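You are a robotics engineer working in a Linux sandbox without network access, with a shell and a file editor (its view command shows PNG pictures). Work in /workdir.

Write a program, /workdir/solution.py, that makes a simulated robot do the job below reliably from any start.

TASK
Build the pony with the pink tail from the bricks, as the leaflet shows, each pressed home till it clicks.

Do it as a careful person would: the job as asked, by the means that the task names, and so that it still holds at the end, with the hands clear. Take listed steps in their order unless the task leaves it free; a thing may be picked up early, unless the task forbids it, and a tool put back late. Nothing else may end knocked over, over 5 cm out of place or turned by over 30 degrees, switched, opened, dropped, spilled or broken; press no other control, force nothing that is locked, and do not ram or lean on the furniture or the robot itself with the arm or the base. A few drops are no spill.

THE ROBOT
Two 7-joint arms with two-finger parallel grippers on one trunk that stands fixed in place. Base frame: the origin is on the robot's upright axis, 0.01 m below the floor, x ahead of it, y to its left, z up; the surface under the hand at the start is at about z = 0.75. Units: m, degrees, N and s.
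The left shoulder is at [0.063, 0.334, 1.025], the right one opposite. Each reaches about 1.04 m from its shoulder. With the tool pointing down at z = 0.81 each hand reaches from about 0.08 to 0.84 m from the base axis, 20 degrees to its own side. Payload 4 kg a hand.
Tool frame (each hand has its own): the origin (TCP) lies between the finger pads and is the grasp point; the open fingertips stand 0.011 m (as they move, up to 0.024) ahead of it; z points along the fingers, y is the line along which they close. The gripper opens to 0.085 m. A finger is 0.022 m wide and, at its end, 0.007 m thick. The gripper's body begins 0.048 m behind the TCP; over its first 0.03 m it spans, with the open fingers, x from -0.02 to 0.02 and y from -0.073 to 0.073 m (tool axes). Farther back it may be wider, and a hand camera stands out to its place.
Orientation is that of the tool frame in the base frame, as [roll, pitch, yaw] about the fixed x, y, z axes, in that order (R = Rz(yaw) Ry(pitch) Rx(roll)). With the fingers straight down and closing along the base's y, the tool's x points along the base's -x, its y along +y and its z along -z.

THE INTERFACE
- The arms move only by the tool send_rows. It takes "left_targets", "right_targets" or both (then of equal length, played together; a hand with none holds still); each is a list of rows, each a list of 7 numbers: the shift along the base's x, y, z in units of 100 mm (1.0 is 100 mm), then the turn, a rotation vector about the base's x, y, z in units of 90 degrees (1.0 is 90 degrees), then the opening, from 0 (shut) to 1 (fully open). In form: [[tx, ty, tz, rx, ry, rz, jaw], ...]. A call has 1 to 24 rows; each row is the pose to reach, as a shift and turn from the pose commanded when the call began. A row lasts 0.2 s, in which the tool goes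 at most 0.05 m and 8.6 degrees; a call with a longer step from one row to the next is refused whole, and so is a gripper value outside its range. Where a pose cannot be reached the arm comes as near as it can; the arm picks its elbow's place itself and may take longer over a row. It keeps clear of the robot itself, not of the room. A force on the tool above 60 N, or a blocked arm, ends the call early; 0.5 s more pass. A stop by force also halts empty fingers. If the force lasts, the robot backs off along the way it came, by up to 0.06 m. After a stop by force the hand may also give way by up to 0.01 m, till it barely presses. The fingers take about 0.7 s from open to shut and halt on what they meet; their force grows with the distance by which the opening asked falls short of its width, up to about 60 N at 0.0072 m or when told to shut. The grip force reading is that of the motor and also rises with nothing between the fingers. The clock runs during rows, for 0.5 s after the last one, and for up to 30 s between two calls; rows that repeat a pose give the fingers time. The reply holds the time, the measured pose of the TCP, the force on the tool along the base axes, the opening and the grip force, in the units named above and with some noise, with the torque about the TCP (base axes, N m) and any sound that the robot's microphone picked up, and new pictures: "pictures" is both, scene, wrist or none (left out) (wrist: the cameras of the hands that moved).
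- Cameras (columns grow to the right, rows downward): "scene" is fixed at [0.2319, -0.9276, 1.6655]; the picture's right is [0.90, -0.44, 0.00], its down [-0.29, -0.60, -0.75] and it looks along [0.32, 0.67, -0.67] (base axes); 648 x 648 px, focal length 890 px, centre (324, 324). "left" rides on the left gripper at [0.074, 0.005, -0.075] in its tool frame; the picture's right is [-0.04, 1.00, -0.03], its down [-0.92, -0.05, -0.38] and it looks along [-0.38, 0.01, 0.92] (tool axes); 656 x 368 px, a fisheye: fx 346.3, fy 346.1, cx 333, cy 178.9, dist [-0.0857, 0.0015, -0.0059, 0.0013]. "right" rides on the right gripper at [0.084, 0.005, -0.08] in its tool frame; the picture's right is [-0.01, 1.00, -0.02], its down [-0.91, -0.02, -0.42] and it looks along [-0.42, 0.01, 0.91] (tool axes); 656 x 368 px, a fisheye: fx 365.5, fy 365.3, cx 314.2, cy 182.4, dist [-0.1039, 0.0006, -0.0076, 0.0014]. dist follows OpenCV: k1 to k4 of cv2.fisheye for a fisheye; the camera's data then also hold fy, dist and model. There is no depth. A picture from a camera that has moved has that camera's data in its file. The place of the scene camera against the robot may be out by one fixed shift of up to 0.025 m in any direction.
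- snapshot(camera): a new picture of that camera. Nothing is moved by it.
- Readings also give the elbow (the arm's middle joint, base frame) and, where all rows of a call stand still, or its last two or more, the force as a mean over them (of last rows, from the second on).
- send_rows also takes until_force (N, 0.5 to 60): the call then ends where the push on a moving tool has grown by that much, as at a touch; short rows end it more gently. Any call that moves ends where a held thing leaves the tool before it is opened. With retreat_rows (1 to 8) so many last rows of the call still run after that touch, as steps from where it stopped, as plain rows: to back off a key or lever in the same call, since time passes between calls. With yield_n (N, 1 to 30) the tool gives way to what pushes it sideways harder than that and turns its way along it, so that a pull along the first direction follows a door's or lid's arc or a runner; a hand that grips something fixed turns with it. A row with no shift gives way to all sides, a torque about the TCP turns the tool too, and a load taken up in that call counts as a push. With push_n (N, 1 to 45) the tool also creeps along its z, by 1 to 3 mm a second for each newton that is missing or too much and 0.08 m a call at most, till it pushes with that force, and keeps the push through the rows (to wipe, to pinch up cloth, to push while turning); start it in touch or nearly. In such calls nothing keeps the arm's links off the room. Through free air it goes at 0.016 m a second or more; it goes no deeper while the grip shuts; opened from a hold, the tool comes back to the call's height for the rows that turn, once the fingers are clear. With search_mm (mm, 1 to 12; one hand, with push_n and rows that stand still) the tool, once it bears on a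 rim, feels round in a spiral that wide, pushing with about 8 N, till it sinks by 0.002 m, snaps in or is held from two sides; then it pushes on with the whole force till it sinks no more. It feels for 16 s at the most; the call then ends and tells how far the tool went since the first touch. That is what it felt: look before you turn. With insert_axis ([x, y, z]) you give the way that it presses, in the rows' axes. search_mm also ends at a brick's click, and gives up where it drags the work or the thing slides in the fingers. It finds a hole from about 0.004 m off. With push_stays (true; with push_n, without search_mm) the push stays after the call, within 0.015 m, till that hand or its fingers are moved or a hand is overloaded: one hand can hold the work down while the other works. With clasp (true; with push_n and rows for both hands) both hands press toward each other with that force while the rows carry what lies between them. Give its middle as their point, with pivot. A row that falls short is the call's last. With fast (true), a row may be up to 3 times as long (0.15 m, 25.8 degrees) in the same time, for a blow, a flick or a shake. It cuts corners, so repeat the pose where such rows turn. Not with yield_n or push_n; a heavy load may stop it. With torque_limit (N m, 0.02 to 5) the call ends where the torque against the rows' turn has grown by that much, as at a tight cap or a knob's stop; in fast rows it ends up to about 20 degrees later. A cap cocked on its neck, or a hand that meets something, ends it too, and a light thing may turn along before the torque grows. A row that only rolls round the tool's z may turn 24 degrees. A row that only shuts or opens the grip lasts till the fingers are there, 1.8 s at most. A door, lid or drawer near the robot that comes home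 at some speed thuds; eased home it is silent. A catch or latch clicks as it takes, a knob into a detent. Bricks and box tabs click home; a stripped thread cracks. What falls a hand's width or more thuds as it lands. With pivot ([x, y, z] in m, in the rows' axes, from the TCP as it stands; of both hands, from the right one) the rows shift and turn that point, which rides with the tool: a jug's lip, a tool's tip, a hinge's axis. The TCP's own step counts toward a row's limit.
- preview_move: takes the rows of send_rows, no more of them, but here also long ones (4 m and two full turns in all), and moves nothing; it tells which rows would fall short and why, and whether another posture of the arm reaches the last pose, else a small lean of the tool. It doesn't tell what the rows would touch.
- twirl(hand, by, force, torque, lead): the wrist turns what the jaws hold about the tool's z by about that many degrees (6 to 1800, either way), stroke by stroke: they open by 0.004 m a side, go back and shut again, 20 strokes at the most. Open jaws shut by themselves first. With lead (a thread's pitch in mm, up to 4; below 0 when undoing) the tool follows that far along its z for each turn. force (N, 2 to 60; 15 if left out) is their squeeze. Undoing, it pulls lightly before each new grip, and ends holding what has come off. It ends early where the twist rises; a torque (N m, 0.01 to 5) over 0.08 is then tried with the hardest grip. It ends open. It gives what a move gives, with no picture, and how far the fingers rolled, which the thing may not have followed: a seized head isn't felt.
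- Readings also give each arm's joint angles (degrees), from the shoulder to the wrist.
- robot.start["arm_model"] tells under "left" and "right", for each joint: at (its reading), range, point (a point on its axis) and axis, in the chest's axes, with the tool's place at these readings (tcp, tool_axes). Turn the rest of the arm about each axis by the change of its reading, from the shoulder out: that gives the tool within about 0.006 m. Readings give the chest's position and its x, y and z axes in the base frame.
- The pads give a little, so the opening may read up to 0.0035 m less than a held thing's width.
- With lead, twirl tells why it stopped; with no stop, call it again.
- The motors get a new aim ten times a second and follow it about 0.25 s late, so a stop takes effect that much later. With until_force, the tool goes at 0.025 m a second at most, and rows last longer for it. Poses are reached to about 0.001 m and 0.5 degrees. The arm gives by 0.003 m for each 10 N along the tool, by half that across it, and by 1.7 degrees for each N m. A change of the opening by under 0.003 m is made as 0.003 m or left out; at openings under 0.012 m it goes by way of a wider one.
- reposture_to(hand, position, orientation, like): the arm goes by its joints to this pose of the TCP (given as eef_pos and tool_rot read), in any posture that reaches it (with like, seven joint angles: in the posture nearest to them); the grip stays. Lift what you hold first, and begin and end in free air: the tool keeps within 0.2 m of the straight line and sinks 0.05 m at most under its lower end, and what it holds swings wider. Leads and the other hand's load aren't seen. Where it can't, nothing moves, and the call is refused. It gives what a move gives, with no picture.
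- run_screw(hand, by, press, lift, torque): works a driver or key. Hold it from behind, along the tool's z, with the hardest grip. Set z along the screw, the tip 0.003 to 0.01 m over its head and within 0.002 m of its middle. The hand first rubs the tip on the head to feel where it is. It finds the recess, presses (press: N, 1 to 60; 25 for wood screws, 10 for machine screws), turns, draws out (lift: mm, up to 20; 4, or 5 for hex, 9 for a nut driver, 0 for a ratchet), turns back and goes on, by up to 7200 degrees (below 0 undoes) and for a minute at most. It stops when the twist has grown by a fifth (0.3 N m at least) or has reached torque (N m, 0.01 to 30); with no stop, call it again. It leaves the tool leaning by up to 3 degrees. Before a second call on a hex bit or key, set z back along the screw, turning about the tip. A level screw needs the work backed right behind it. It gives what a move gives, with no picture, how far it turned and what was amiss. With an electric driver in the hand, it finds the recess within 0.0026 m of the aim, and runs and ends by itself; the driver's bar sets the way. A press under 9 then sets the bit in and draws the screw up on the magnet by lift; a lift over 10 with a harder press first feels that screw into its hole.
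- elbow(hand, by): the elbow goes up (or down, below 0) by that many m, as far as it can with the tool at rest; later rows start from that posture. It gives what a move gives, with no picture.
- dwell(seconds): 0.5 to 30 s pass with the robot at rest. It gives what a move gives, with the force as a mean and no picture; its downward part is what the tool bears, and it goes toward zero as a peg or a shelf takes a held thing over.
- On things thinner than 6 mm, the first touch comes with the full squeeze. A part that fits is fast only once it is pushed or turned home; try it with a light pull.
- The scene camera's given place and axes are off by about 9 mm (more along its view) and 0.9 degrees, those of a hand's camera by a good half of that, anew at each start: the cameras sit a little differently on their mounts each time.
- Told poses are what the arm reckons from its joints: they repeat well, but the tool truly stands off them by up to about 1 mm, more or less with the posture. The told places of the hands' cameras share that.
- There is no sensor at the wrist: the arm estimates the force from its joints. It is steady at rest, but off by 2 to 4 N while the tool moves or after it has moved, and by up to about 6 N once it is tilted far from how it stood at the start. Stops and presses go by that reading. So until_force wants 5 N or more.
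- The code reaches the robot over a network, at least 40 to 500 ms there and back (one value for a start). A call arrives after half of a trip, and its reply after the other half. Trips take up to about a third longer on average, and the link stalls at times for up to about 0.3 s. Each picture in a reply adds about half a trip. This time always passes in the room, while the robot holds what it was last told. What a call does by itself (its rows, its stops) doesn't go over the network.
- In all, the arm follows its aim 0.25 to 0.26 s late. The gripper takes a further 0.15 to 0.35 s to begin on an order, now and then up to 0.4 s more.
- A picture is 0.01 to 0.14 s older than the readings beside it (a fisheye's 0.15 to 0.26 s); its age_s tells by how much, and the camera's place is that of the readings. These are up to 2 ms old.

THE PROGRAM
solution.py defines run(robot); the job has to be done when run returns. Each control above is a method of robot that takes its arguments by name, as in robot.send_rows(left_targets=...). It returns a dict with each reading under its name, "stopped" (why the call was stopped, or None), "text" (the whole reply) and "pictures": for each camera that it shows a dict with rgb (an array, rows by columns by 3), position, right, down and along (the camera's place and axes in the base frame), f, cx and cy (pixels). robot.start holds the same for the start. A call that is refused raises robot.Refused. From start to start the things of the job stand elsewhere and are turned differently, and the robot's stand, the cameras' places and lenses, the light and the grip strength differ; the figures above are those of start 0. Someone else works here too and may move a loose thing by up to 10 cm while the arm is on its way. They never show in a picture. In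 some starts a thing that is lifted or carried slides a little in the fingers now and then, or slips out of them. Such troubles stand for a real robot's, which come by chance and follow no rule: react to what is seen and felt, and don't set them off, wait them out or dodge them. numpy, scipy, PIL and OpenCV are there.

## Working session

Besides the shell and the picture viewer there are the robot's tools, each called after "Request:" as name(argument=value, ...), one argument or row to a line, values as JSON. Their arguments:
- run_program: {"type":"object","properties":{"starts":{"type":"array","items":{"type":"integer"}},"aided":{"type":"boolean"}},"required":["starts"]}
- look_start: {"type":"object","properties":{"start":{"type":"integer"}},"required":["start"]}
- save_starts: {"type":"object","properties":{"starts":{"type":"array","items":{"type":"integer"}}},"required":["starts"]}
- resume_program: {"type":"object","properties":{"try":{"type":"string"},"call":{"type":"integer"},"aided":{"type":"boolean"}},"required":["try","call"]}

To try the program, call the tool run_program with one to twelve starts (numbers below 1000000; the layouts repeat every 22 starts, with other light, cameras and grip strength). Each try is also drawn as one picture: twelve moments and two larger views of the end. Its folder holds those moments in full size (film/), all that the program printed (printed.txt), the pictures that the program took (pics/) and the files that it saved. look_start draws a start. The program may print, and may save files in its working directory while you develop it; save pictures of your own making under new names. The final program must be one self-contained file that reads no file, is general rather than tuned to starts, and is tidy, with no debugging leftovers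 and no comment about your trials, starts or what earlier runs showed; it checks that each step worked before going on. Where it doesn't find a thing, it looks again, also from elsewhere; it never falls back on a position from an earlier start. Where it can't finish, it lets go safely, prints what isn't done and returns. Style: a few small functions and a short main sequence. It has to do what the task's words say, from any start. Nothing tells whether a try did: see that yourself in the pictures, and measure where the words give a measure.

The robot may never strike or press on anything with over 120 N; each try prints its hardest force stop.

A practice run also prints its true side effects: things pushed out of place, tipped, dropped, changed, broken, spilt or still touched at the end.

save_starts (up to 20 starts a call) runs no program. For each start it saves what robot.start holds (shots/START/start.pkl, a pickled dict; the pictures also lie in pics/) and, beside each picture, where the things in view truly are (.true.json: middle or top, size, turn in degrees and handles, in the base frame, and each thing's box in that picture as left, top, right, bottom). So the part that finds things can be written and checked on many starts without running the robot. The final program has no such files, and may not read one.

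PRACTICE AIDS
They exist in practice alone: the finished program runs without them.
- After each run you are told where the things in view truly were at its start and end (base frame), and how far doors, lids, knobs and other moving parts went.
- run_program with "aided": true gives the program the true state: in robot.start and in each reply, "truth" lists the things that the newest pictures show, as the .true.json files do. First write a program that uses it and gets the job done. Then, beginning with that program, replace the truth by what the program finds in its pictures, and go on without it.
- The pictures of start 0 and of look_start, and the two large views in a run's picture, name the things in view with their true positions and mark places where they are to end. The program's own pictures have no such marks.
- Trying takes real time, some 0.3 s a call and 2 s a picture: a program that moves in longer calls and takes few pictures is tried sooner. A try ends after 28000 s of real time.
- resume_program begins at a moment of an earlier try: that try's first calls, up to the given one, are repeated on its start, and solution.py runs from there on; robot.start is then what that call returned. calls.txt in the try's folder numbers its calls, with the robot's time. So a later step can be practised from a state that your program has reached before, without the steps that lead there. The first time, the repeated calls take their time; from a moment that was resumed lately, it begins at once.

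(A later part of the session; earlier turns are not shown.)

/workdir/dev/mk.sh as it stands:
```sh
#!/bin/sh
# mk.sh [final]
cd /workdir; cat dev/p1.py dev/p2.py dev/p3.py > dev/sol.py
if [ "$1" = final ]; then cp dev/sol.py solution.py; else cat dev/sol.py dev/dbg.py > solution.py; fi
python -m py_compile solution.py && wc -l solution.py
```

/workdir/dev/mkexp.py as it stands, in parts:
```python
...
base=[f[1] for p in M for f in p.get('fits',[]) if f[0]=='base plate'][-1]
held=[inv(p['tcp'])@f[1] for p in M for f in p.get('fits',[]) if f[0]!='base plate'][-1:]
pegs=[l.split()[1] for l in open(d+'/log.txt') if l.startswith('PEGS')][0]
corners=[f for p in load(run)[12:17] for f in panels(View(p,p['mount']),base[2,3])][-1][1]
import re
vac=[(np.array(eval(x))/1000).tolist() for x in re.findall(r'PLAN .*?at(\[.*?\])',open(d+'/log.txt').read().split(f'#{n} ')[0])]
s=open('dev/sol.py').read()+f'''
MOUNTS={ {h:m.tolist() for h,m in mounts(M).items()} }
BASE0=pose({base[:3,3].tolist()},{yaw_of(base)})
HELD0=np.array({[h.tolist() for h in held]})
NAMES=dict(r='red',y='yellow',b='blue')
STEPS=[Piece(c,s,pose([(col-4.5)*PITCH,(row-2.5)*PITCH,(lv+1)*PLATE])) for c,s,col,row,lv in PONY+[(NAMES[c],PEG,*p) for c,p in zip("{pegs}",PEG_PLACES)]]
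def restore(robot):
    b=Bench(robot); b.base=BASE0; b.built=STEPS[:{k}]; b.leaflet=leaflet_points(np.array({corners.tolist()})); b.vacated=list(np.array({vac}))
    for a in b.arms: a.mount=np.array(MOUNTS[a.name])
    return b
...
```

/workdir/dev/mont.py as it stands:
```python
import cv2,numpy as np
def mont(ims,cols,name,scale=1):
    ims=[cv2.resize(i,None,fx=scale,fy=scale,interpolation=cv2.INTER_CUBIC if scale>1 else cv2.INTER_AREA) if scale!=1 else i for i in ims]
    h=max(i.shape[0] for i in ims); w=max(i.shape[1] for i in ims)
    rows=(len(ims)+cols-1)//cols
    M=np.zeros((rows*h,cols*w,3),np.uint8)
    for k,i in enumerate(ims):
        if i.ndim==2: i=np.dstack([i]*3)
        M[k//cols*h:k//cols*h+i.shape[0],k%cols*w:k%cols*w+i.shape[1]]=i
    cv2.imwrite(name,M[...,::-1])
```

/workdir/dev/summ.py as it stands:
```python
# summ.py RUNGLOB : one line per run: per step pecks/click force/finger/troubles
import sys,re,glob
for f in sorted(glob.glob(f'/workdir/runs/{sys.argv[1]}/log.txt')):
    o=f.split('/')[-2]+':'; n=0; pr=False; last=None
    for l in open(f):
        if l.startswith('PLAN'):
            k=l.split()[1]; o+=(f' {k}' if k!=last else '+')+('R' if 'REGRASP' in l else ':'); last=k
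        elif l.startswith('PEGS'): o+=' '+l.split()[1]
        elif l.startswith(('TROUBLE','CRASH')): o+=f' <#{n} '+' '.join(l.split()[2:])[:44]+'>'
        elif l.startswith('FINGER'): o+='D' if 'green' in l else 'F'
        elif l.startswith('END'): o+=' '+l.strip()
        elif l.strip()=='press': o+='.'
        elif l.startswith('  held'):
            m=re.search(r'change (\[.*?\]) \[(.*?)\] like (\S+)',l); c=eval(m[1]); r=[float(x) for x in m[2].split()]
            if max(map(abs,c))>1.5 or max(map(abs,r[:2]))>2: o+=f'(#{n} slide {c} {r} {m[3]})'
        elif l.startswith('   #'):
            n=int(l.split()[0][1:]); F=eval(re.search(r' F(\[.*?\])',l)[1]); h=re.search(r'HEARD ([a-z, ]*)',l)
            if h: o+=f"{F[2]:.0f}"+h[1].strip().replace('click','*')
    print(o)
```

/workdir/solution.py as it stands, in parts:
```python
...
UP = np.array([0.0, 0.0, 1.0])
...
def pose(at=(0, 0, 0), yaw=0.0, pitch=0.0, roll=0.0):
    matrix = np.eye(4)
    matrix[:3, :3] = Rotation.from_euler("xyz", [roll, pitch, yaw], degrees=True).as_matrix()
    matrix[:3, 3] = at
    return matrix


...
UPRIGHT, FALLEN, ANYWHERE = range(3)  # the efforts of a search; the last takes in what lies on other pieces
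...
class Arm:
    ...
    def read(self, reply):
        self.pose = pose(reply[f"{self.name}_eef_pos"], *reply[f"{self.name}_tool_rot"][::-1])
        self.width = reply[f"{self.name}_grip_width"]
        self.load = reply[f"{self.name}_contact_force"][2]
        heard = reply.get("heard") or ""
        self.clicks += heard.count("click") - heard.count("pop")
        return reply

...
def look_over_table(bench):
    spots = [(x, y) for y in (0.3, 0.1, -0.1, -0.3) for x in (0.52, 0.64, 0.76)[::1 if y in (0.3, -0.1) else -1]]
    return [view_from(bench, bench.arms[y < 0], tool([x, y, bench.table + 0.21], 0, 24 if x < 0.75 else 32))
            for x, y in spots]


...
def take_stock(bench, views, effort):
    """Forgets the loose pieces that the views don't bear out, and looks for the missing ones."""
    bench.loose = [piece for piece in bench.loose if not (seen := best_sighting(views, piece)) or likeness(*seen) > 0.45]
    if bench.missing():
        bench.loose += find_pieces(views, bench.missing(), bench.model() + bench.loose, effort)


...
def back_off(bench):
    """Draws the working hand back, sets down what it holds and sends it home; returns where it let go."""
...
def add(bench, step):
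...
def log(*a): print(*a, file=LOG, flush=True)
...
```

```bash
cd /workdir && python dev/summ.py '022_*' | cut -c1-2500; grep -E 'PLAN|FIND|TROUBLE|CRASH|FINGER' runs/022_start22/log.txt | head -30 | cut -c1-260; tail -25 runs/022_start22/log.txt | cut -c1-250; cat /tmp/tp.txt /tmp/td.txt
```

```text
022_start22: 0:.F.F. <#130 pink round brick isn't on its studs>+R+: <#200 left hand didn't get to its goal>+R+:..F.F. 1:(#344 slide [-0.4, 0.3, 2.4] [0.0, -0.3, -0.0] 0.61) <#346 base plate is no longer where it was>+:(#411 slide [-1.8, 0.8, 0.8] [0.0, 0.0, -0.0] 0.35) <#411 base plate is no longer where it was>+:(#474 slide [0.3, 0.0, 1.9] [-0.1, 0.1, 0.1] 0.44) <#476 base plate is no longer where it was>+:(#541 slide [-1.7, 0.3, 1.1] [-0.0, 0.0, 0.0] 0.42) <#541 base plate is no longer where it was>+:(#604 slide [2.1, -0.9, 1.5] [0.0, 0.0, -0.0] 0.33)(#606 slide [-2.1, 0.4, -0.1] [0.1, -0.0, -0.1] 0.25) <#606 base plate is no longer where it was>+: <#671 base plate is no longer where it was>+: <#736 base plate is no longer where it was>+:(#801 slide [-1.7, 0.7, 1.0] [0.0, 0.0, 0.0] 0.46) <#801 base plate is no longer where it was>+: <#866 base plate is no longer where it was>+:(#929 slide [0.1, 0.1, 2.1] [-0.0, 0.1, 0.0] 0.39) <#931 base plate is no longer where it was>+: <#960 base plate is no longer where it was>+:(#1023 slide [0.2, 0.0, 1.9] [0.0, 0.1, 0.0] 0.36)(#1025 slide [-0.8, -0.1, 1.6] [-0.0, 0.0, 0.0] 0.36) <#1025 base plate is no longer where it was>+:(#1088 slide [0.2, 0.6, 1.8] [0.0, 0.1, -0.1] 0.46) <#1090 base plate is no longer where it was>+:(#1153 slide [-0.2, 0.1, 2.2] [-0.0, 0.1, 0.0] 0.46) <#1155 base plate is no longer where it was>+:(#1218 slide [0.3, -0.2, 2.1] [-0.0, 0.2, 0.1] 0.44) <#1220 base plate is no longer where it was>+:(#1283 slide [0.0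, 0.1, 1.8] [-0.0, 0.1, 0.0] 0.38) <#1285 base plate is no longer where it was> <#1285 purple 2x2 brick couldn't be put on> <#1285 (most recent call last):> END 3413 s 458 pics
FIND effort 0 12 views 120 s 19 of 20 
FIND effort 1 4 views 16 s 1 of 3 ['pink round brick [491.0, -163.0, 755.0] [-0.5  0.9  0. ] 0.56']
FIND effort 2 20 views 165 s 2 of 2 ['white 2x3 brick [536.0, 87.0, 755.0] [ 0. -0.  1.] 0.67', 'pink round brick [711.0, 42.0, 755.0] [-0. -0.  1.] 0.63']
PLAN 0 pink round brick | left  az-12 tilt26 reach0.574 cost2.1 at[711.0, 42.0, 755.0] up1.00 -> left  az-18 tilt26 reach0.618 cost2.7 at[687.0, -83.0, 762.0] up1.00 final 0 s
FINGER pink round brick right touch az-18 tilt18 reach0.612 cost0.5 at[689.0, -82.0, 762.0] up1.00
FINGER pink round brick right touch az-18 tilt18 reach0.611 cost0.5 at[688.0, -82.0, 762.0] up1.00
TROUBLE the pink round brick isn't on its studs
FIND effort 1 4 views 1 s 0 of 2 []
FIND effort 2 20 views 8 s 2 of 2 ['pink round brick [492.0, -162.0, 755.0] [-1.  0.  0.] 0.48', 'pink round brick [611.0, -382.0, 770.0] [-1.  -0.   0.1] 0.44']
PLAN 0 pink round brick | right tip az-37 tilt60 reach0.410 cost4.8 at[492.0, -162.0, 755.0] up0.00 -> right down az-60 tilt-30 reach0.620 cost5.9 at[577.0, -19.0, 756.0] up1.00 REGRASP 1 s
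PLAN 0 pink round brick | left  az-60 tilt34 reach0.467 cost0.7 at[577.0, -19.0, 756.0] up1.00 -> left  az-18 tilt34 reach0.580 cost2.3 at[687.0, -82.0, 762.0] up1.00 final 0 s
TROUBLE the left hand didn't get to its goal
FIND effort 1 4 views 0 s 0 of 1 []
FIND effort 2 20 views 8 s 1 of 1 ['pink round brick [698.0, -82.0, 759.0] [-0. -0.  1.] 0.84']
PLAN 0 pink round brick | left pinch az-45 tilt26 reach0.624 cost17.8 at[698.0, -82.0, 759.0] up1.00 -> left down az0 tilt26 reach0.540 cost0.4 at[599.0, -32.0, 755.0] up1.00 REGRASP 0 s
FIND effort 1 4 views 7 s 3 of 3 ['pink round brick [600.0, -30.0, 755.0] [-0.  0.  1.] 0.63', 'white 2x2 brick [686.0, -249.0, 755.0] [0. 0. 1.] 0.56', 'pink round brick [552.0, -149.0, 755.0] [ 0. -0.  1.] 0.55']
PLAN 0 pink round brick | right  az26 tilt34 reach0.437 cost0.7 at[600.0, -30.0, 755.0] up1.00 -> right  az-18 tilt34 reach0.554 cost2.4 at[697.0, -86.0, 762.0] up1.00 final 0 s
FINGER pink round brick right touch az-18 tilt18 reach0.620 cost0.5 at[698.0, -82.0, 762.0] up1.00
FINGER pink round brick right touch az-18 tilt18 reach0.619 cost0.5 at[698.0, -84.0, 762.0] up1.00
PLAN 1 purple 2x2 brick | right  az34 tilt26 reach0.610 cost0.6 at[602.0, 184.0, 755.0] up1.00 -> right  az72 tilt26 reach0.589 cost2.9 at[688.0, -115.0, 762.0] up1.00 final 0 s
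TROUBLE the base plate is no longer where it was
FIND effort 1 4 views 4 s 0 of 1 []
FIND effort 2 20 views 79 s 1 of 1 ['white 2x2 brick [835.0, 226.0, 755.0] [0. 0. 1.] 0.60']
PLAN 1 purple 2x2 brick | right  az30 tilt34 reach0.437 cost0.7 at[600.0, -30.0, 755.0] up1.00 -> right  az72 tilt34 reach0.570 cost2.5 at[687.0, -116.0, 762.0] up1.00 final 0 s
TROUBLE the base plate is no longer where it was
FIND effort 1 4 views 5 s 0 of 1 []
FIND effort 2 20 views 70 s 1 of 1 ['white 2x2 brick [835.0, 226.0, 755.0] [0. 0. 1.] 0.60']
PLAN 1 purple 2x2 brick | right  az30 tilt34 reach0.437 cost0.7 at[600.0, -30.0, 755.0] up1.00 -> right  az72 tilt34 reach0.570 cost2.5 at[687.0, -116.0, 762.0] up1.00 final 0 s
TROUBLE the base plate is no longer where it was
FIND effort 1 4 views 4 s 0 of 1 []
   #1280 t3000.3 send r {} p[592.5, -33.9, 786.9] F[-0.7, 0.3, -1.7] w0.0316 j[35, 45, 10, 109, 45, -10, -46] ez1.32  
   #1281 t3002.7 send r {} p[560.7, -52.7, 851.6] F[0.1, 0.0, -3.6] w0.0316 j[29, 34, 2, 114, 48, -3, -46] ez1.38  
   #1282 t3006.1 send r {} p[684.4, -121.8, 838.4] F[-0.8, 0.0, -2.4] w0.0316 j[-26, 76, -79, 76, 57, 53, 31] ez1.13  
   #1283 t3007.8 send r {'pictures': 'wrist'} p[684.8, -122.8, 838.5] F[-1.0, 1.7, -2.4] w0.0316 j[-26, 76, -79, 76, 57, 53, 31] ez1.13  
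  held [-11.7, 0.1, 32.4] change [0.0, 0.1, 1.8] [-0.   0.1  0. ] like 0.38
  base [681.9, -133.2, 754.9] -108.43 change [-0.1, -2.0, -0.3] sup 0.42 seen 0.32
  seat 684.3 -125.9 795.0
   #1284 t3010.7 send r {'until_force': 10} p[683.3, -127.4, 803.1] F[-1.1, 0.8, -1.4] w0.0316 j[-26, 79, -76, 77, 58, 49, 32] ez1.11  
   #1285 t3011.7 send r {'pictures': 'wrist'} p[683.4, -127.5, 803.8] F[-1.1, 1.0, -1.4] w0.0316 j[-26, 79, -76, 77, 58, 49, 32] ez1.11  
  held [-12.6, 0.1, 33.9] change [-0.9, 0.1, 1.5] [-0.1  0.   0.1] like 0.42
  base NONE sup 0.31 seen 0.32
TROUBLE the base plate is no longer where it was
TROUBLE the purple 2x2 brick couldn't be put on
CRASH Traceback (most recent call last):
  File "solution.py", line 1431, in run
    try: _run(Spy(robot))
         ~~~~^^^^^^^^^^^^
  File "solution.py", line 1370, in run
    for st in STEPS[:4]: add(b,st)
                         ~~~^^^^^^
  File "solution.py", line 1345, in add
    raise Trouble(f"the {step} couldn't be put on")
<run_path>.Trouble: the purple 2x2 brick couldn't be put on

END 3413 s 458 pics
0 11s 1:<2x21>lT-30>rT-30>r26:3 5:<2x21>rP18>rT60>rT-30>r18:2 7:<2x63>lT-30>lT60>r18:2 9:<slo2>rP18>rT60>r18:2 19:<1x11>rP-0>lT60>lT-30>l18:1
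1 15s 2:<2x22>lT-30>r34:3 3:<rou4>rT-30>r26:2 5:<2x21>lT60>rT60>r18:2 6:<slo3>lT-30>l18:2 11:<2x22>rT60>r18:1 12:<til2>lT60>r26:2 13:<2x33>rP34>rT60>l18:2 17:<1x12>lP34>lT-30>r34:8 18:<1x11>rT60>rT-30>r26:2 19:<1x11>rT60>rT-30>l18:2
2 6s 0:<rou1>lP26>lP34>rP34>rT60>rP18>rT-30>r34:3 1:<2x21>rT-30>rP34>rT60>r26:4 7:<2x62>lT60>r18:1
3 11s 0:<rou1>lT-30>rT-30>r34:3 5:<2x21>rT-30>lT-30>r18:2 7:<2x61>lT-30>lT-30>r18:2 8:<pla2>lT-30>r18:3 9:<slo4>rP18>lT60>r26:2 11:<2x22>lT60>r26:2 14:<slo4>rP18>rT60>r18:4 19:<1x12>lP18>lT-30>l18:1
4 7s 3:<rou2>lT-30>l26:2 12:<til2>lT60>l26:3 13:<2x31>lP34>rT60>lT60>r26:1 15:<1x12>rP18>rT60>r26:1 17:<1x11>DrT60>lT60>r34:8
5 9s 3:<rou4>rP18>lT-30>r26:2 5:<2x21>lT-30>rT-30>r18:2 7:<2x62>rP18>lT-30>r18:1 9:<slo4>rP10>lT60>r26:2 11:<2x21>rP18>lT60>lT60>l26:2 14:<slo4>lT60>r18:2 19:<1x11>lT60>rT60>l26:2
6 9s 9:<slo4>lP26>rT60>l26:2 10:<2x21>rP18>lT60>lT-30>l34:3 12:<til2>rP26>lT60>l34:3 15:<1x11>rT60>rT60>r18:1 19:<1x11>lP26>lT60>lT-30>l18:1
7 7s 3:<rou1>lT-30>rT-30>r18:2 4:<2x21>rT-30>lT-30>r18:1 10:<2x22>lP18>rT-30>r18:2 12:<til1>lT-30>lT-30>r18:2 14:<slo2>rP34>lT60>r18:2
8 8s 8:<pla2>lP18>lT60>l18:2 10:<2x21>lP18>lT-30>lT-30>l26:2 13:<2x31>lT60>lT-30>r18:2 17:<1x12>FAIL[([0.71, -0.04], 49)] 18:<1x12>rT60>r26:2
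9 11s 1:<2x21>rT-30>lT-30>r26:3 2:<2x22>rT-30>r34:3 7:<2x62>rP10>rT60>r18:2 12:<til2>lT-30>r18:2 13:<2x32>rP26>rT-30>r18:1 14:<slo1>rP18>lT60>l34:6 19:<1x11>rT-30>lT-30>l18:1
10 16s 1:<2x22>rT-30>l26:3 2:<2x22>lT60>l26:3 4:<2x21>lT60>lT-30>l18:1 6:<slo2>lP34>rT60>l18:1 7:<2x63>lP18>lT60>rT60>l18:1 12:<til1>lT60>lT60>l18:2 13:<2x33>rP10>lT-30>r18:1 15:<1x11>lT60>rP18>lT60>r26:2 18:<1x11>rP42>rT60>lT60>r26:2
11 14s 0:<rou4>lP18>rT60>r34:3 1:<2x21>rT-30>lP18>rT-30>l26:3 5:<2x21>rT-30>rT-30>l18:1 7:<2x62>lT-30>l18:1 8:<pla1>lT60>lT-30>l18:2 9:<slo2>lP18>lT-30>l18:1 10:<2x21>lT60>lT-30>l26:2 11:<2x22>lP26>rT60>r18:1 12:<til2>lP18>rT60>l18:2 13:<2x31>lT60>lT60>l26:2 17:<1x11>DDDlT60>lT60>r34:9
12 11s 0:<rou4>lP34>rT60>r34:3 1:<2x22>lP18>rT-30>l26:3 2:<2x22>rP18>rT-30>r34:3 7:<2x61>lP18>rT60>rT-30>l18:1 14:<slo5>lP50>lT60>l26:1 18:<1x11>rT60>lT60>l26:2
13 7s 3:<rou1>lP26>lT60>lT-30>r34:3 4:<2x21>rT60>rT-30>r34:2 8:<pla2>lP18>lT60>r26:2 11:<2x22>lP26>rT60>l18:1 15:<1x12>rT60>l26:1 16:<1x12>lT-30>l18:2
14 6s 11:<2x21>lP18>rT60>rT-30>r18:1 12:<til2>lP18>lT-30>l34:4 16:<1x11>rP34>lT60>lT-30>r18:2
15 8s 3:<rou2>rP18>lT60>r18:2 8:<pla2>rP18>lT-30>r18:2 17:<1x11>rT60>lT60>r42:5 18:<1x12>rT60>l26:2
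16 8s 2:<2x22>rP26>rT-30>r26:3 4:<2x21>lT-30>rP18>rT60>r26:3 6:<slo5>lP34>rT-30>r26:3 10:<2x21>rT60>rT-30>r26:2 12:<til2>lP18>rT60>r26:3 18:<1x12>rT60>l26:2
17 7s 1:<2x21>rT-30>lT-30>r34:4 2:<2x22>rT-30>r26:3 3:<rou3>rT-30>r26:3 4:<2x22>rT-30>r26:2 9:<slo3>lT60>r34:3 17:<1x12>lT-30>r34:8
18 8s 2:<2x21>rP26>rT60>rT-30>r34:3 4:<2x21>rT60>rT-30>l26:2 11:<2x21>lT60>lT-30>r18:1 13:<2x31>lT60>lT-30>r18:2 15:<1x12>rT-30>r18:1 16:<1x11>lT60>lT-30>r18:2
19 7s 2:<2x22>lP10>lT60>l34:4 14:<slo1>lP26>rT60>l42:6
20 10s 0:<rou2>lP34>rT-30>r34:3 5:<2x21>rP10>rT60>rT-30>r18:2 6:<slo4>rP26>rT60>l18:1 10:<2x21>lT-30>rT-30>l34:2 12:<til2>lT60>l26:2 14:<slo3>rP26>rT60>l34:3 15:<1x12>lP42>rT60>r26:1 16:<1x12>lP18>rT60>r26:2
21 10s 3:<rou2>rP34>rT60>l18:1 5:<2x22>rP10>rT60>r18:2 7:<2x63>lP26>lT60>rT60>l26:1 8:<pla1>lT60>lT60>l26:2 10:<2x22>lP34>rT60>l34:2 16:<1x12>lP26>rT60>r18:2 18:<1x12>lT-30>r26:2
0 81s  2 86s  8 36s  10 45s  12 46s  13 74s  15 45s  18 72s  19 53s  33 54s 
```

View /workdir/runs/022_start22/film.png

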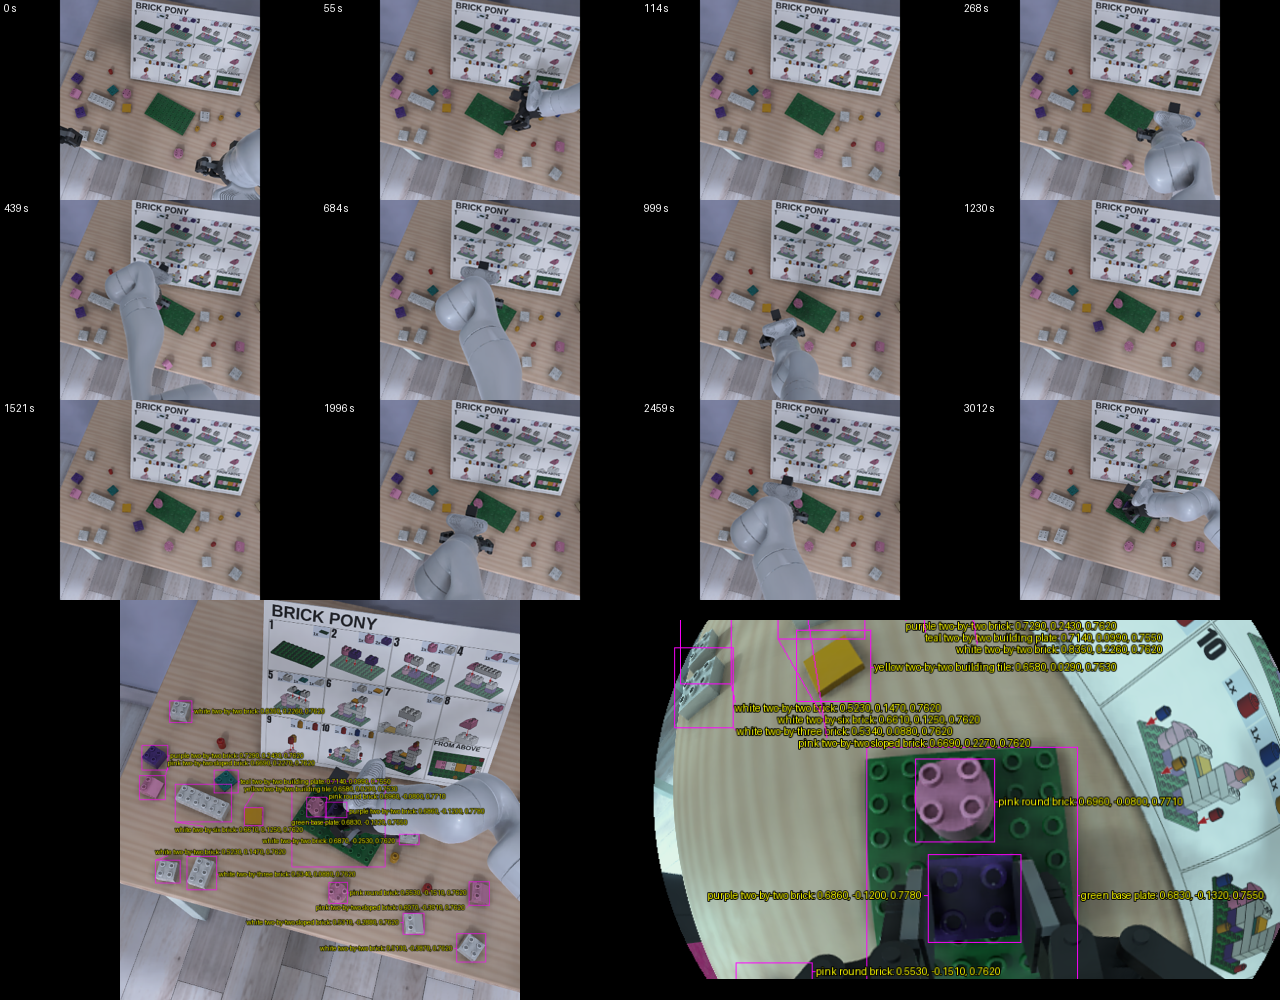

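```bash
cd /workdir; grep -E 'MOUNT|  base|FIND' runs/020_start22/log.txt | head -30 | cut -c1-200; grep -h MOUNT runs/020_*/log.txt; cat dev/common.py; grep -E '^MOUNTS|^BASE0' solution.py | cut -c1-900
```

```text
  base [680.2, -126.5, 741.8] -107.86 change [-0.9, 2.0, 6.8] sup 0.51 seen 1.00
  base [676.4, -140.2, 741.3] -107.85 change [-0.1, 0.1, 0.9] sup 0.68 seen 1.00
  base [683.6, -136.4, 744.6] -107.83 change [0.9, -0.6, -0.6] sup 0.75 seen 1.00
  base [679.1, -131.0, 738.8] -107.93 change [-0.0, -0.3, 0.6] sup 0.74 seen 1.00
  base [680.9, -127.5, 740.8] -107.93 change [-0.2, -0.1, 1.5] sup 0.76 seen 1.00
  base [682.3, -124.4, 743.6] -107.97 change [0.1, -0.0, 0.4] sup 0.77 seen 1.00
MOUNT [2.7, 6.9, -10.5] [673.4, -130.9, 750.5] -108.0 0.6
  base [676.6, -128.1, 754.3] -107.98 change [-0.0, -0.2, -1.3] sup 0.58 seen 1.00
  base [672.5, -126.6, 755.0] -108.04 change [-0.1, 0.8, -1.4] sup 0.79 seen 0.98
  base [673.5, -128.2, 755.6] -107.96 change [0.9, 0.6, -1.6] sup 0.74 seen 1.00
  base [676.3, -126.3, 753.3] -108.10 change [-0.2, -0.1, -0.7] sup 0.74 seen 1.00
  base [676.2, -128.6, 754.7] -108.02 change [0.0, -0.1, -0.6] sup 0.71 seen 1.00
  base [674.6, -129.4, 755.2] -107.94 change [1.2, -0.5, -1.4] sup 0.73 seen 1.00
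MOUNT [0.2, 3.7, 4.1] [672.9, -129.1, 750.0] -107.9 0.4
  base [673.0, -130.9, 750.3] -108.07 change [-0.2, -0.4, 0.1] sup 0.61 seen 1.00
  base [673.1, -129.3, 750.0] -107.99 change [0.1, 1.6, -0.2] sup 0.66 seen 0.78
  base [673.0, -129.3, 749.8] -108.01 change [-0.0, -0.0, -0.4] sup 0.68 seen 0.53
  base [673.3, -129.4, 750.3] -107.79 change [0.2, -0.1, 0.1] sup 0.68 seen 0.35
  base [673.2, -128.6, 750.0] -107.73 change [-0.0, 0.8, -0.2] sup 0.75 seen 0.32
  base [673.1, -130.5, 750.5] -107.74 change [-0.2, -1.9, 0.3] sup 0.78 seen 0.56
  base [672.9, -130.6, 750.6] -107.76 change [-0.1, -0.0, 0.4] sup 0.74 seen 0.44
  base [672.8, -130.1, 750.3] -107.40 change [-0.0, -0.5, 0.1] sup 0.60 seen 0.77
MOUNT [-5.5, 3.9, 1.6] [689.1, 39.0, 745.5] -55.1 0.4
MOUNT [-0.2, -3.2, -0.4] [689.5, 39.3, 745.0] -55.0 0.5
MOUNT [0.8, 2.3, -3.8] [707.5, -40.6, 739.4] -84.2 1.1
MOUNT [1.8, 2.4, 0.8] [707.9, -40.5, 739.6] -84.0 0.6
MOUNT [1.0, 1.0, -1.0] [737.4, -86.3, 730.1] -98.6 0.3
MOUNT [-1.6, 3.3, 15.8] [737.1, -86.1, 730.3] -98.4 0.5
MOUNT [-1.7, -1.2, 0.8] [725.9, -54.2, 738.8] -102.4 0.4
MOUNT [1.3, -3.1, -9.9] [726.3, -54.9, 738.4] -102.3 0.6
MOUNT [-4.0, -1.2, -6.0] [723.7, 22.4, 748.1] -69.2 0.4
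MOUNT [2.5, -1.2, -7.7] [724.3, 22.3, 748.3] -69.4 0.4
MOUNT [-1.8, -2.4, -0.5] [681.0, -48.1, 740.4] -77.0 0.5
MOUNT [4.0, 5.6, -4.3] [681.1, -49.3, 740.1] -77.0 0.6
MOUNT [2.7, 6.9, -10.5] [673.4, -130.9, 750.5] -108.0 0.6
MOUNT [0.2, 3.7, 4.1] [672.9, -129.1, 750.0] -107.9 0.4
MOUNT [0.9, 6.8, 5.1] [684.3, 17.3, 730.8] -94.9 0.7
MOUNT [0.6, -6.1, -16.0] [683.8, 17.3, 731.2] -94.8 0.4
MOUNT [-6.0, -5.8, -1.6] [663.8, -81.5, 746.4] -89.5 1.6
MOUNT [-0.6, 3.2, -2.6] [664.1, -80.9, 745.1] -89.4 0.5
MOUNT [-3.1, -1.9, 4.0] [686.3, -85.9, 731.5] -85.6 0.5
MOUNT [-3.5, -5.4, -2.0] [685.7, -86.5, 731.3] -85.7 0.6
MOUNT [-4.9, 3.2, 5.9] [719.6, 36.2, 737.8] -85.5 1.1
MOUNT [-1.5, -1.2, -8.9] [719.5, 37.6, 738.3] -85.0 0.8
MOUNT [0.9, 1.0, -2.6] [681.3, -31.5, 735.4] -97.2 0.2
MOUNT [-1.1, -0.8, -12.1] [681.6, -31.9, 735.5] -97.2 1.3
import sys,pickle,time; sys.path.insert(0,'/workdir/dev')
from sol import *
from mont import mont
CAL=pickle.load(open('/workdir/data/cal.pkl','rb'))
STARTS=(0,2,5,7,8,10,12,13,15,18,19,33)
def kind(t):
    n=t['name']; c=n.split()[0]
    sh=BASE if 'base' in n else ROUND if 'round' in n else BEAM if 'six' in n else HEAD if 'three' in n else SLOPE if 'slope' in n else FLAT if 'plate' in n else TILE if 'tile' in n else SQUARE
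    return c,sh
def tpose(t): return pose([*t['centre'][:2],t['foot_top_z'][0]],t['yaw']+180*('slope' in t['name']))
def draw(im,v,sh,pl,col=(255,0,0),k=1,org=(0,0)):
    pts=visible_edges(sh,pl,v.eye)
    for q in (v.project(pts[0][~pts[4]])-org+0.5)*k-0.5:
        x,y=int(round(q[0])),int(round(q[1]))
        if 0<=x<im.shape[1] and 0<=y<im.shape[0]: im[y:y+1+(k>2),x:x+1+(k>2)]=col
def crop(v,sh,pl,r=60,k=3,extra=(),plain=False):
    c=v.project(apply(pl,sh.half[2]*UP)).astype(int); im=cv2.copyMakeBorder(v.rgb,300,300,300,300,0)
    c=np.clip(c,-100,[756,468])
    im=cv2.resize(im[c[1]-r+300:c[1]+r+300,c[0]-r+300:c[0]+r+300],None,fx=k,fy=k,interpolation=cv2.INTER_CUBIC)
    if not plain: draw(im,v,sh,pl,(255,0,0),k,c-r)
    for s,p,col in extra: draw(im,v,s,p,col,k,c-r)
    return im
import glob,json,os
def load(run):
    """pics of a spied run, with rgb"""
    d=glob.glob(f'/workdir/runs/{run}')[0]; M=pickle.load(open(d+'/meta.pkl','rb'))
    fs=sorted((f for f in glob.glob(d+'/pics/*.png') if not os.path.basename(f).startswith('000')),key=lambda f:int(os.path.basename(f).split('_')[0]))
    fs=fs[len(fs)-len(M):]
    for p,f in zip(M,fs): p['rgb']=cv2.imread(f)[...,::-1].copy()
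    return M
SH={s.name:s for s in (BASE,SQUARE,HEAD,BEAM,ROUND,SLOPE,FLAT,TILE,PEG)}
def mounts(M):
    out={}
    for p in M:
        if p.get('mount') is not None: out[p['hand']]=p['mount']
    return out
MOUNTS={'left': [[0.9999957401339261, -0.0014701970779384, 0.0025215539957494973, 0.0027344706659623687], [0.0014682134817911984, 0.999998611443895, 0.0007883269968536699, 0.006850311789193642], [-0.0025227094904775363, -0.0007846214591146169, 0.9999965101469068, -0.010453414337044342], [0.0, 0.0, 0.0, 1.0]], 'right': [[0.9999972679680372, 0.002279146370626677, 0.000519180395395618, 0.00024036055720034786], [-0.002279663698061334, 0.9999969035318717, 0.0009980281021026792, 0.003655243289088226], [-0.00051690413564338, -0.0009992089321581327, 0.9999993671956121, 0.004067453304324601], [0.0, 0.0, 0.0, 1.0]]}
BASE0=pose([0.6745612588059743, -0.12941288421047945, 0.7551894837297214],-107.94085340689983)
```

```bash
cd /workdir && cat dev/pp.py; sed -n '/^PLAN 0/,/^TROUBLE/p' runs/022_start22/log.txt | head -60 | cut -c1-170
```

```text
# pp.py RUN n0 n1 : montage of pictures taken in calls n0..n1, with fits
from common import *
M=load(sys.argv[1]); a,b=int(sys.argv[2]),int(sys.argv[3]); k=int(sys.argv[4]) if len(sys.argv)>4 else 1
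ims=[]
for p in M:
    if a<=p['n']<=b:
        v=View(p,p.get('mount',np.eye(4)))
        if k==1: im=p['rgb'].copy(); org=np.array([0,0])
        else:
            c=v.project(apply(p['tcp'],0.03*UP)).astype(int); w,h=328//k*2//2,184//k*2//2+20
            org=np.clip(c-[w,h],0,[656-2*w,368-2*h]); im=cv2.resize(p['rgb'][org[1]:org[1]+2*h,org[0]:org[0]+2*w],None,fx=k,fy=k,interpolation=cv2.INTER_CUBIC)
        if len(sys.argv)<=5:
            for name,pl,vp in p.get('fits',[]): draw(im,v,SH[name],pl,(255,0,255) if name!='base plate' else (255,255,0),k,org)
        cv2.putText(im,f"#{p['n']} {p['hand'][0]}",(5,20),0,0.6,(255,0,0),2); ims.append(im)
print(len(ims)); mont(ims,3 if len(ims)>4 else 2,'/workdir/m.png')
PLAN 0 pink round brick | left  az-12 tilt26 reach0.574 cost2.1 at[711.0, 42.0, 755.0] up1.00 -> left  az-18 tilt26 reach0.618 cost2.7 at[687.0, -83.0, 762.0] up1.00 fina
   #76 t373.1 send r {} p[500.0, -450.1, 999.9] F[-1.0, 0.6, -0.8] w0.0853 j[-51, 13, -36, 109, 2, 40, 16] ez1.44  
   #77 t374.6 repo r {} p[499.8, -449.9, 999.4] F[0.1, 1.3, -1.9] w0.0853 j[-39, 11, -22, 109, -4, 40, 21] ez1.44  
   #78 t379.2 send l {} p[676.8, 49.2, 856.1] F[1.3, 1.3, 0.9] w0.0452 j[25, 45, -5, 82, 21, 29, -31] ez1.32  
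   #79 t380.2 send l {'pictures': 'wrist'} p[676.8, 49.4, 856.2] F[1.2, 1.3, 0.8] w0.0452 j[25, 45, -5, 82, 21, 29, -31] ez1.32  
   #80 t381.5 send l {} p[687.6, 45.5, 827.9] F[-0.3, -0.1, 1.1] w0.0452 j[25, 48, -4, 81, 21, 27, -32] ez1.30  
   #81 t383.9 send l {'until_force': 12} p[704.7, 42.5, 786.5] F[-0.7, 0.1, 3.2] w0.0452 j[25, 54, -3, 78, 21, 25, -32] ez1.27  
   #82 t385.5 send l {} p[704.7, 42.1, 787.8] F[1.1, 0.2, 2.1] w0.0316 j[25, 54, -3, 78, 21, 25, -32] ez1.27  
   #83 t387.9 send l {} p[676.7, 48.4, 855.6] F[1.0, -1.9, 1.6] w0.0316 j[24, 45, -6, 82, 22, 30, -32] ez1.32  
   #84 t390.0 send l {} p[653.8, -72.6, 861.8] F[0.3, 1.1, 0.9] w0.0316 j[35, 49, -6, 71, 22, 37, -35] ez1.30  
   #85 t391.0 send l {'pictures': 'wrist'} p[654.0, -72.5, 862.0] F[0.2, 1.2, 0.7] w0.0316 j[35, 49, -6, 71, 22, 37, -35] ez1.30  
  held [-8.1, 0.4, 33.1] change [0.6, 0.4, 1.5] [-0.1 -0.3  0.3] like 0.61
  base [673.5, -130.2, 754.1] -107.95 change [1.0, -1.5, -1.1] sup 0.55 seen 0.79
  seat 681.4 -82.0 794.9
   #86 t394.9 send l {'until_force': 10} p[681.7, -81.5, 802.8] F[0.3, -1.3, 1.5] w0.0316 j[35, 57, -4, 67, 22, 33, -35] ez1.25  
   #87 t395.9 send l {'pictures': 'wrist'} p[681.5, -82.0, 803.3] F[0.2, -1.2, 1.4] w0.0316 j[35, 57, -4, 67, 22, 33, -35] ez1.25  
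  held [-8.7, 0.1, 34.0] change [-0.6, -0.3, 0.9] [-0.  -0.2  0. ] like 0.71
  base [674.4, -128.0, 755.0] -107.80 change [0.9, 2.2, -0.2] sup 0.41 seen 0.62
  seat 682.2 -80.0 795.9
   #88 t397.8 send l {} p[682.4, -80.0, 798.1] F[0.1, 0.4, 5.4] w0.0316 j[35, 57, -4, 67, 22, 32, -35] ez1.25  
  press
   #89 t398.8 send l {} p[682.4, -80.1, 798.1] F[1.7, 1.0, 10.8] w0.0316 j[35, 58, -4, 67, 22, 32, -35] ez1.25  
   #90 t399.8 send l {} p[682.5, -80.1, 798.1] F[3.8, 0.1, 12.1] w0.0316 j[35, 58, -4, 67, 22, 32, -35] ez1.25  
   #91 t400.8 send l {} p[682.5, -80.0, 797.9] F[1.7, 1.5, 16.0] w0.0316 j[35, 58, -4, 67, 22, 32, -35] ez1.25  
   #92 t401.7 send l {} p[682.5, -79.9, 797.7] F[1.1, -0.4, 20.2] w0.0316 j[35, 58, -4, 67, 22, 32, -35] ez1.25  
   #93 t402.7 send l {} p[682.5, -79.3, 796.7] F[-0.8, 1.5, 22.0] w0.0316 j[35, 58, -4, 67, 22, 32, -35] ez1.25  
   #94 t403.7 send l {} p[681.8, -78.3, 794.8] F[0.0, 1.8, 24.6] w0.032 j[35, 58, -4, 67, 22, 32, -36] ez1.25  
   #95 t404.7 send l {} p[681.9, -78.0, 793.1] F[0.2, 0.6, 27.7] w0.0324 j[35, 58, -4, 67, 22, 32, -35] ez1.25  
   #96 t406.7 send l {} p[681.5, -77.7, 792.9] F[0.5, -1.2, 5.6] w0.0324 j[35, 58, -4, 68, 22, 31, -36] ez1.25  
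  pressed
   #97 t408.3 send l {} p[682.3, -78.1, 792.1] F[-0.8, -1.7, 2.8] w0.042 j[35, 58, -4, 67, 22, 31, -35] ez1.25  
   #98 t410.7 send l {} p[654.1, -69.2, 860.6] F[-0.9, -0.4, 2.1] w0.042 j[35, 49, -4, 72, 21, 35, -35] ez1.30  
   #99 t415.0 send l {} p[499.1, 450.5, 999.7] F[1.3, 0.1, 1.4] w0.042 j[-34, 10, -15, 109, -7, 40, 24] ez1.44  
   #100 t415.9 repo l {} p[499.4, 450.2, 999.4] F[-0.1, -0.8, 2.1] w0.042 j[-37, 11, -19, 109, -5, 40, 22] ez1.44  
   #101 t420.5 send r {} p[673.4, -77.1, 883.2] F[-1.0, -0.1, 0.6] w0.0 j[26, 48, -4, 68, 20, 54, -57] ez1.31  
   #102 t421.5 send r {'pictures': 'wrist'} p[672.9, -77.1, 882.9] F[-1.1, 0.6, 0.6] w0.0 j[26, 47, -4, 68, 20, 54, -57] ez1.31  
  base [673.8, -127.6, 754.5] -107.73 change [-0.6, 0.4, -0.7] sup 0.44 seen 0.85
   #103 t425.3 send r {'until_force': 10} p[691.5, -83.4, 810.6] F[-1.1, 1.5, 1.9] w0.0 j[26, 54, -3, 68, 21, 47, -58] ez1.27  
FINGER pink round brick right touch az-18 tilt18 reach0.612 cost0.5 at[689.0, -82.0, 762.0] up1.00
  press
   #104 t426.3 send r {} p[690.0, -83.7, 807.6] F[0.0, 1.1, 0.3] w0.0 j[26, 54, -3, 68, 21, 46, -58] ez1.27  
   #105 t427.3 send r {} p[689.6, -83.4, 806.7] F[0.8, 0.5, 4.9] w0.0 j[26, 54, -3, 68, 21, 47, -58] ez1.27  
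   #106 t428.3 send r {} p[689.8, -83.4, 806.5] F[0.2, 1.4, 9.1] w0.0 j[26, 54, -3, 68, 21, 47, -57] ez1.27  
   #107 t429.3 send r {} p[689.9, -83.5, 806.4] F[-0.7, 2.6, 14.6] w0.0 j[26, 54, -3, 68, 21, 46, -58] ez1.27  
   #108 t430.3 send r {} p[689.6, -83.4, 806.2] F[-0.2, 2.6, 19.1] w0.0 j[26, 54, -3, 68, 21, 46, -58] ez1.27  
   #109 t431.3 send r {} p[689.6, -83.1, 806.1] F[-0.9, 1.9, 23.4] w0.0 j[26, 54, -3, 68, 21, 46, -58] ez1.27  
   #110 t432.3 send r {} p[689.2, -83.1, 806.0] F[-0.6, 1.8, 27.3] w0.0 j[26, 54, -2, 69, 21, 46, -58] ez1.27  
   #111 t433.3 send r {} p[689.1, -83.1, 805.9] F[0.1, 2.3, 30.7] w0.0 j[26, 54, -3, 69, 21, 46, -57] ez1.27  
   #112 t434.3 send r {} p[689.5, -83.1, 805.8] F[-1.4, 1.8, 34.0] w0.0 j[26, 54, -3, 68, 20, 46, -57] ez1.27  
   #113 t435.3 send r {} p[689.3, -83.1, 805.8] F[-1.5, 2.0, 38.4] w0.0 j[26, 54, -3, 69, 21, 46, -58] ez1.27  
   #114 t436.8 send r {} p[690.2, -83.6, 806.8] F[-2.2, 1.1, 2.3] w0.0 j[26, 54, -2, 68, 20, 46, -58] ez1.27  STOP stopped in row 2 (right hand): the arm was blocked (han
  pressed
   #115 t439.2 send r {} p[670.1, -77.0, 877.0] F[0.2, 1.0, -0.3] w0.0 j[27, 47, -3, 69, 19, 53, -56] ez1.31  
   #116 t440.4 send r {} p[671.7, -76.0, 881.6] F[0.7, -1.0, -1.1] w0.0 j[27, 47, -3, 68, 19, 54, -56] ez1.31  
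   #117 t441.4 send r {'pictures': 'wrist'} p[671.7, -76.1, 881.4] F[0.7, -1.0, -1.1] w0.0 j[27, 47, -3, 68, 19, 54, -56] ez1.31  
  base [673.7, -128.1, 754.2] -107.80 change [-0.1, -0.5, -1.0] sup 0.44 seen 0.85
   #118 t445.3 send r {'until_force': 10} p[690.6, -83.0, 809.6] F[-0.7, 0.4, 0.3] w0.0 j[26, 54, -2, 68, 20, 46, -57] ez1.27  
FINGER pink round brick right touch az-18 tilt18 reach0.611 cost0.5 at[688.0, -82.0, 762.0] up1.00
  press
   #119 t446.3 send r {} p[689.4, -82.9, 806.8] F[-1.1, 2.7, 2.0] w0.0 j[26, 54, -2, 68, 19, 47, -56] ez1.27  
```

```bash
cd /workdir && python - <<'E'
s=open('dev/mkexp.py').read()
s=s.replace("held=[inv(","""import re
ms=[re.match(r'MOUNT \\[.*?\\] (\\[.*?\\]) (\\S+)',l) for l in open(d+'/log.txt') if l.startswith('MOUNT')]
cal=np.mean([eval(m[1]) for m in ms],axis=0)/1000
if [p for p in M if any(f[0]=='base plate' for f in p.get('fits',[]))][-1]['mount'][0,3]==0: base=pose(cal,float(ms[-1][2]))
base[2,3]=cal[2]
held=[inv(""")
open('dev/mkexp.py','w').write(s)
E
cat > dev/e5.py <<'E'
def run(robot):
    b=restore(robot)
    take_stock(b, look_over_table(b), FALLEN)
    try:
        for st in STEPS[len(b.built):]: add(b,st)
    except Trouble as t: print('GAVE UP',t)
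    back_off(b)
E
dev/mk.sh; python dev/mkexp.py 016_start13 62 0 dev/e5.py; grep -E '^BASE0' solution.py; grep MOUNT runs/016_start13/log.txt; tail -3 runs/019_start13/calls.txt | cut -c1-200; grep vacated= solution.py | cut -c1-100,300-700
```

```text
1420 solution.py
BASE0=pose([0.7175499999999999, 0.05015000000000001, 0.7359],-106.7)
MOUNT [0.7, -3.0, -6.0] [717.9, 50.6, 735.9] -106.7 0.4
MOUNT [-3.4, -2.4, -2.4] [717.2, 49.7, 735.9] -106.7 1.1
310 700.0 s send_rows
311 702.0 s send_rows
312 703.2 s send_rows
    b=Bench(robot); b.base=BASE0; b.built=STEPS[:0]; b.leaflet=leaflet_points(np.array([[0.8622542800.8039000000000001]])); b.vacated=list(np.array([]))
```

Request:
resume_program(
  try="019_start13",
  call=312,
  aided=true,
)

```text
start 13: the program ran to its end; ended at 3278 s after 929 calls; force stops 0; side effects: pony on the floor; picture: runs/023_start13/film.png
truly, at the start (base frame, m): green base plate middle [0.718, 0.051, 0.741], turned -107.0 degrees; purple two-by-two brick middle [0.738, -0.242, 0.748], turned 68.0 degrees; purple two-by-two brick middle [0.54, -0.082, 0.748], turned 140.0 degrees; pink round brick middle [0.548, -0.219, 0.748], turned 101.0 degrees; white two-by-two brick middle [0.572, 0.21, 0.748], turned -91.0 degrees; white two-by-two brick middle [0.523, 0.244, 0.748], turned -81.0 degrees; pink round brick middle [0.65, -0.188, 0.748], turned 90.0 degrees; white two-by-six brick middle [0.641, 0.192, 0.748], turned 106.0 degrees; pink two-by-two sloped brick middle [0.77, 0.21, 0.748], turned -63.0 degrees; white two-by-two sloped brick middle [0.798, 0.343, 0.748], turned -105.0 degrees; teal two-by-two building plate middle [0.705, 0.221, 0.741], turned 96.0 degrees; white two-by-two brick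 middle [0.617, -0.041, 0.748], turned 123.0 degrees; yellow two-by-two building tile middle [0.596, 0.336, 0.739], turned -86.0 degrees; white two-by-two brick middle [0.72, 0.329, 0.748], turned 96.0 degrees; white two-by-three brick middle [0.601, 0.094, 0.748], turned -66.0 degrees; pink two-by-two sloped brick middle [0.638, -0.278, 0.748], turned -45.0 degrees
truly, at the end (base frame, m): green base plate middle [0.565, 0.017, 0.741], turned -157.0 degrees; purple two-by-two brick middle [0.521, -0.002, 0.754], turned -157.0 degrees; purple two-by-two brick middle [0.58, 0.024, 0.754], turned 113.0 degrees; pink round brick middle [0.609, 0.037, 0.754], turned 113.0 degrees; white two-by-two brick middle [0.58, 0.024, 0.774], turned -157.0 degrees; white two-by-two brick middle [0.521, -0.002, 0.774], turned -67.0 degrees; pink round brick middle [0.609, 0.037, 0.774], turned -67.0 degrees; white two-by-six brick middle [0.707, 0.0, 0.752], turned 135.0 degrees; pink two-by-two sloped brick middle [0.602, 0.155, 0.743], turned -1.0 degrees; teal two-by-two building plate middle [0.72, 0.227, 0.741], turned 170.0 degrees; white two-by-two brick middle [0.694, -0.081, 0.748], turned 97.0 degrees; yellow two-by-two building tile middle [0.631, 0.33, 0.739], turned -98.0 degrees; white two-by-two brick middle [0.778, 0.295, 0.752], turned -56.0 degrees; white two-by-three brick middle [0.667, -0.196, 0.748], turned -90.0 degrees; pink two-by-two sloped brick middle [0.609, 0.037, 0.793], turned 23.0 degrees; red round brick middle [0.715, -0.34, 0.744], turned -95.0 degrees
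Trying again: the pink slope slipped out of the fingers.
Trying again: the white 2x6 brick lies differently.
Trying again: the white 2x2 brick lies differently.
Trying again: the white 2x2 brick is no longer where it was.
Trying again: the fingers missed the white 2x6 brick.
Trying again: no hand gets at the red 1x1 round brick.
Trying again: no hand gets at the red 1x1 round brick.
Trying again: no hand gets at the red 1x1 round brick.
Trying again: no hand gets at the red 1x1 round brick.
Trying again: no hand gets at the red 1x1 round brick.
GAVE UP the white 2x6 brick couldn't be put on
```

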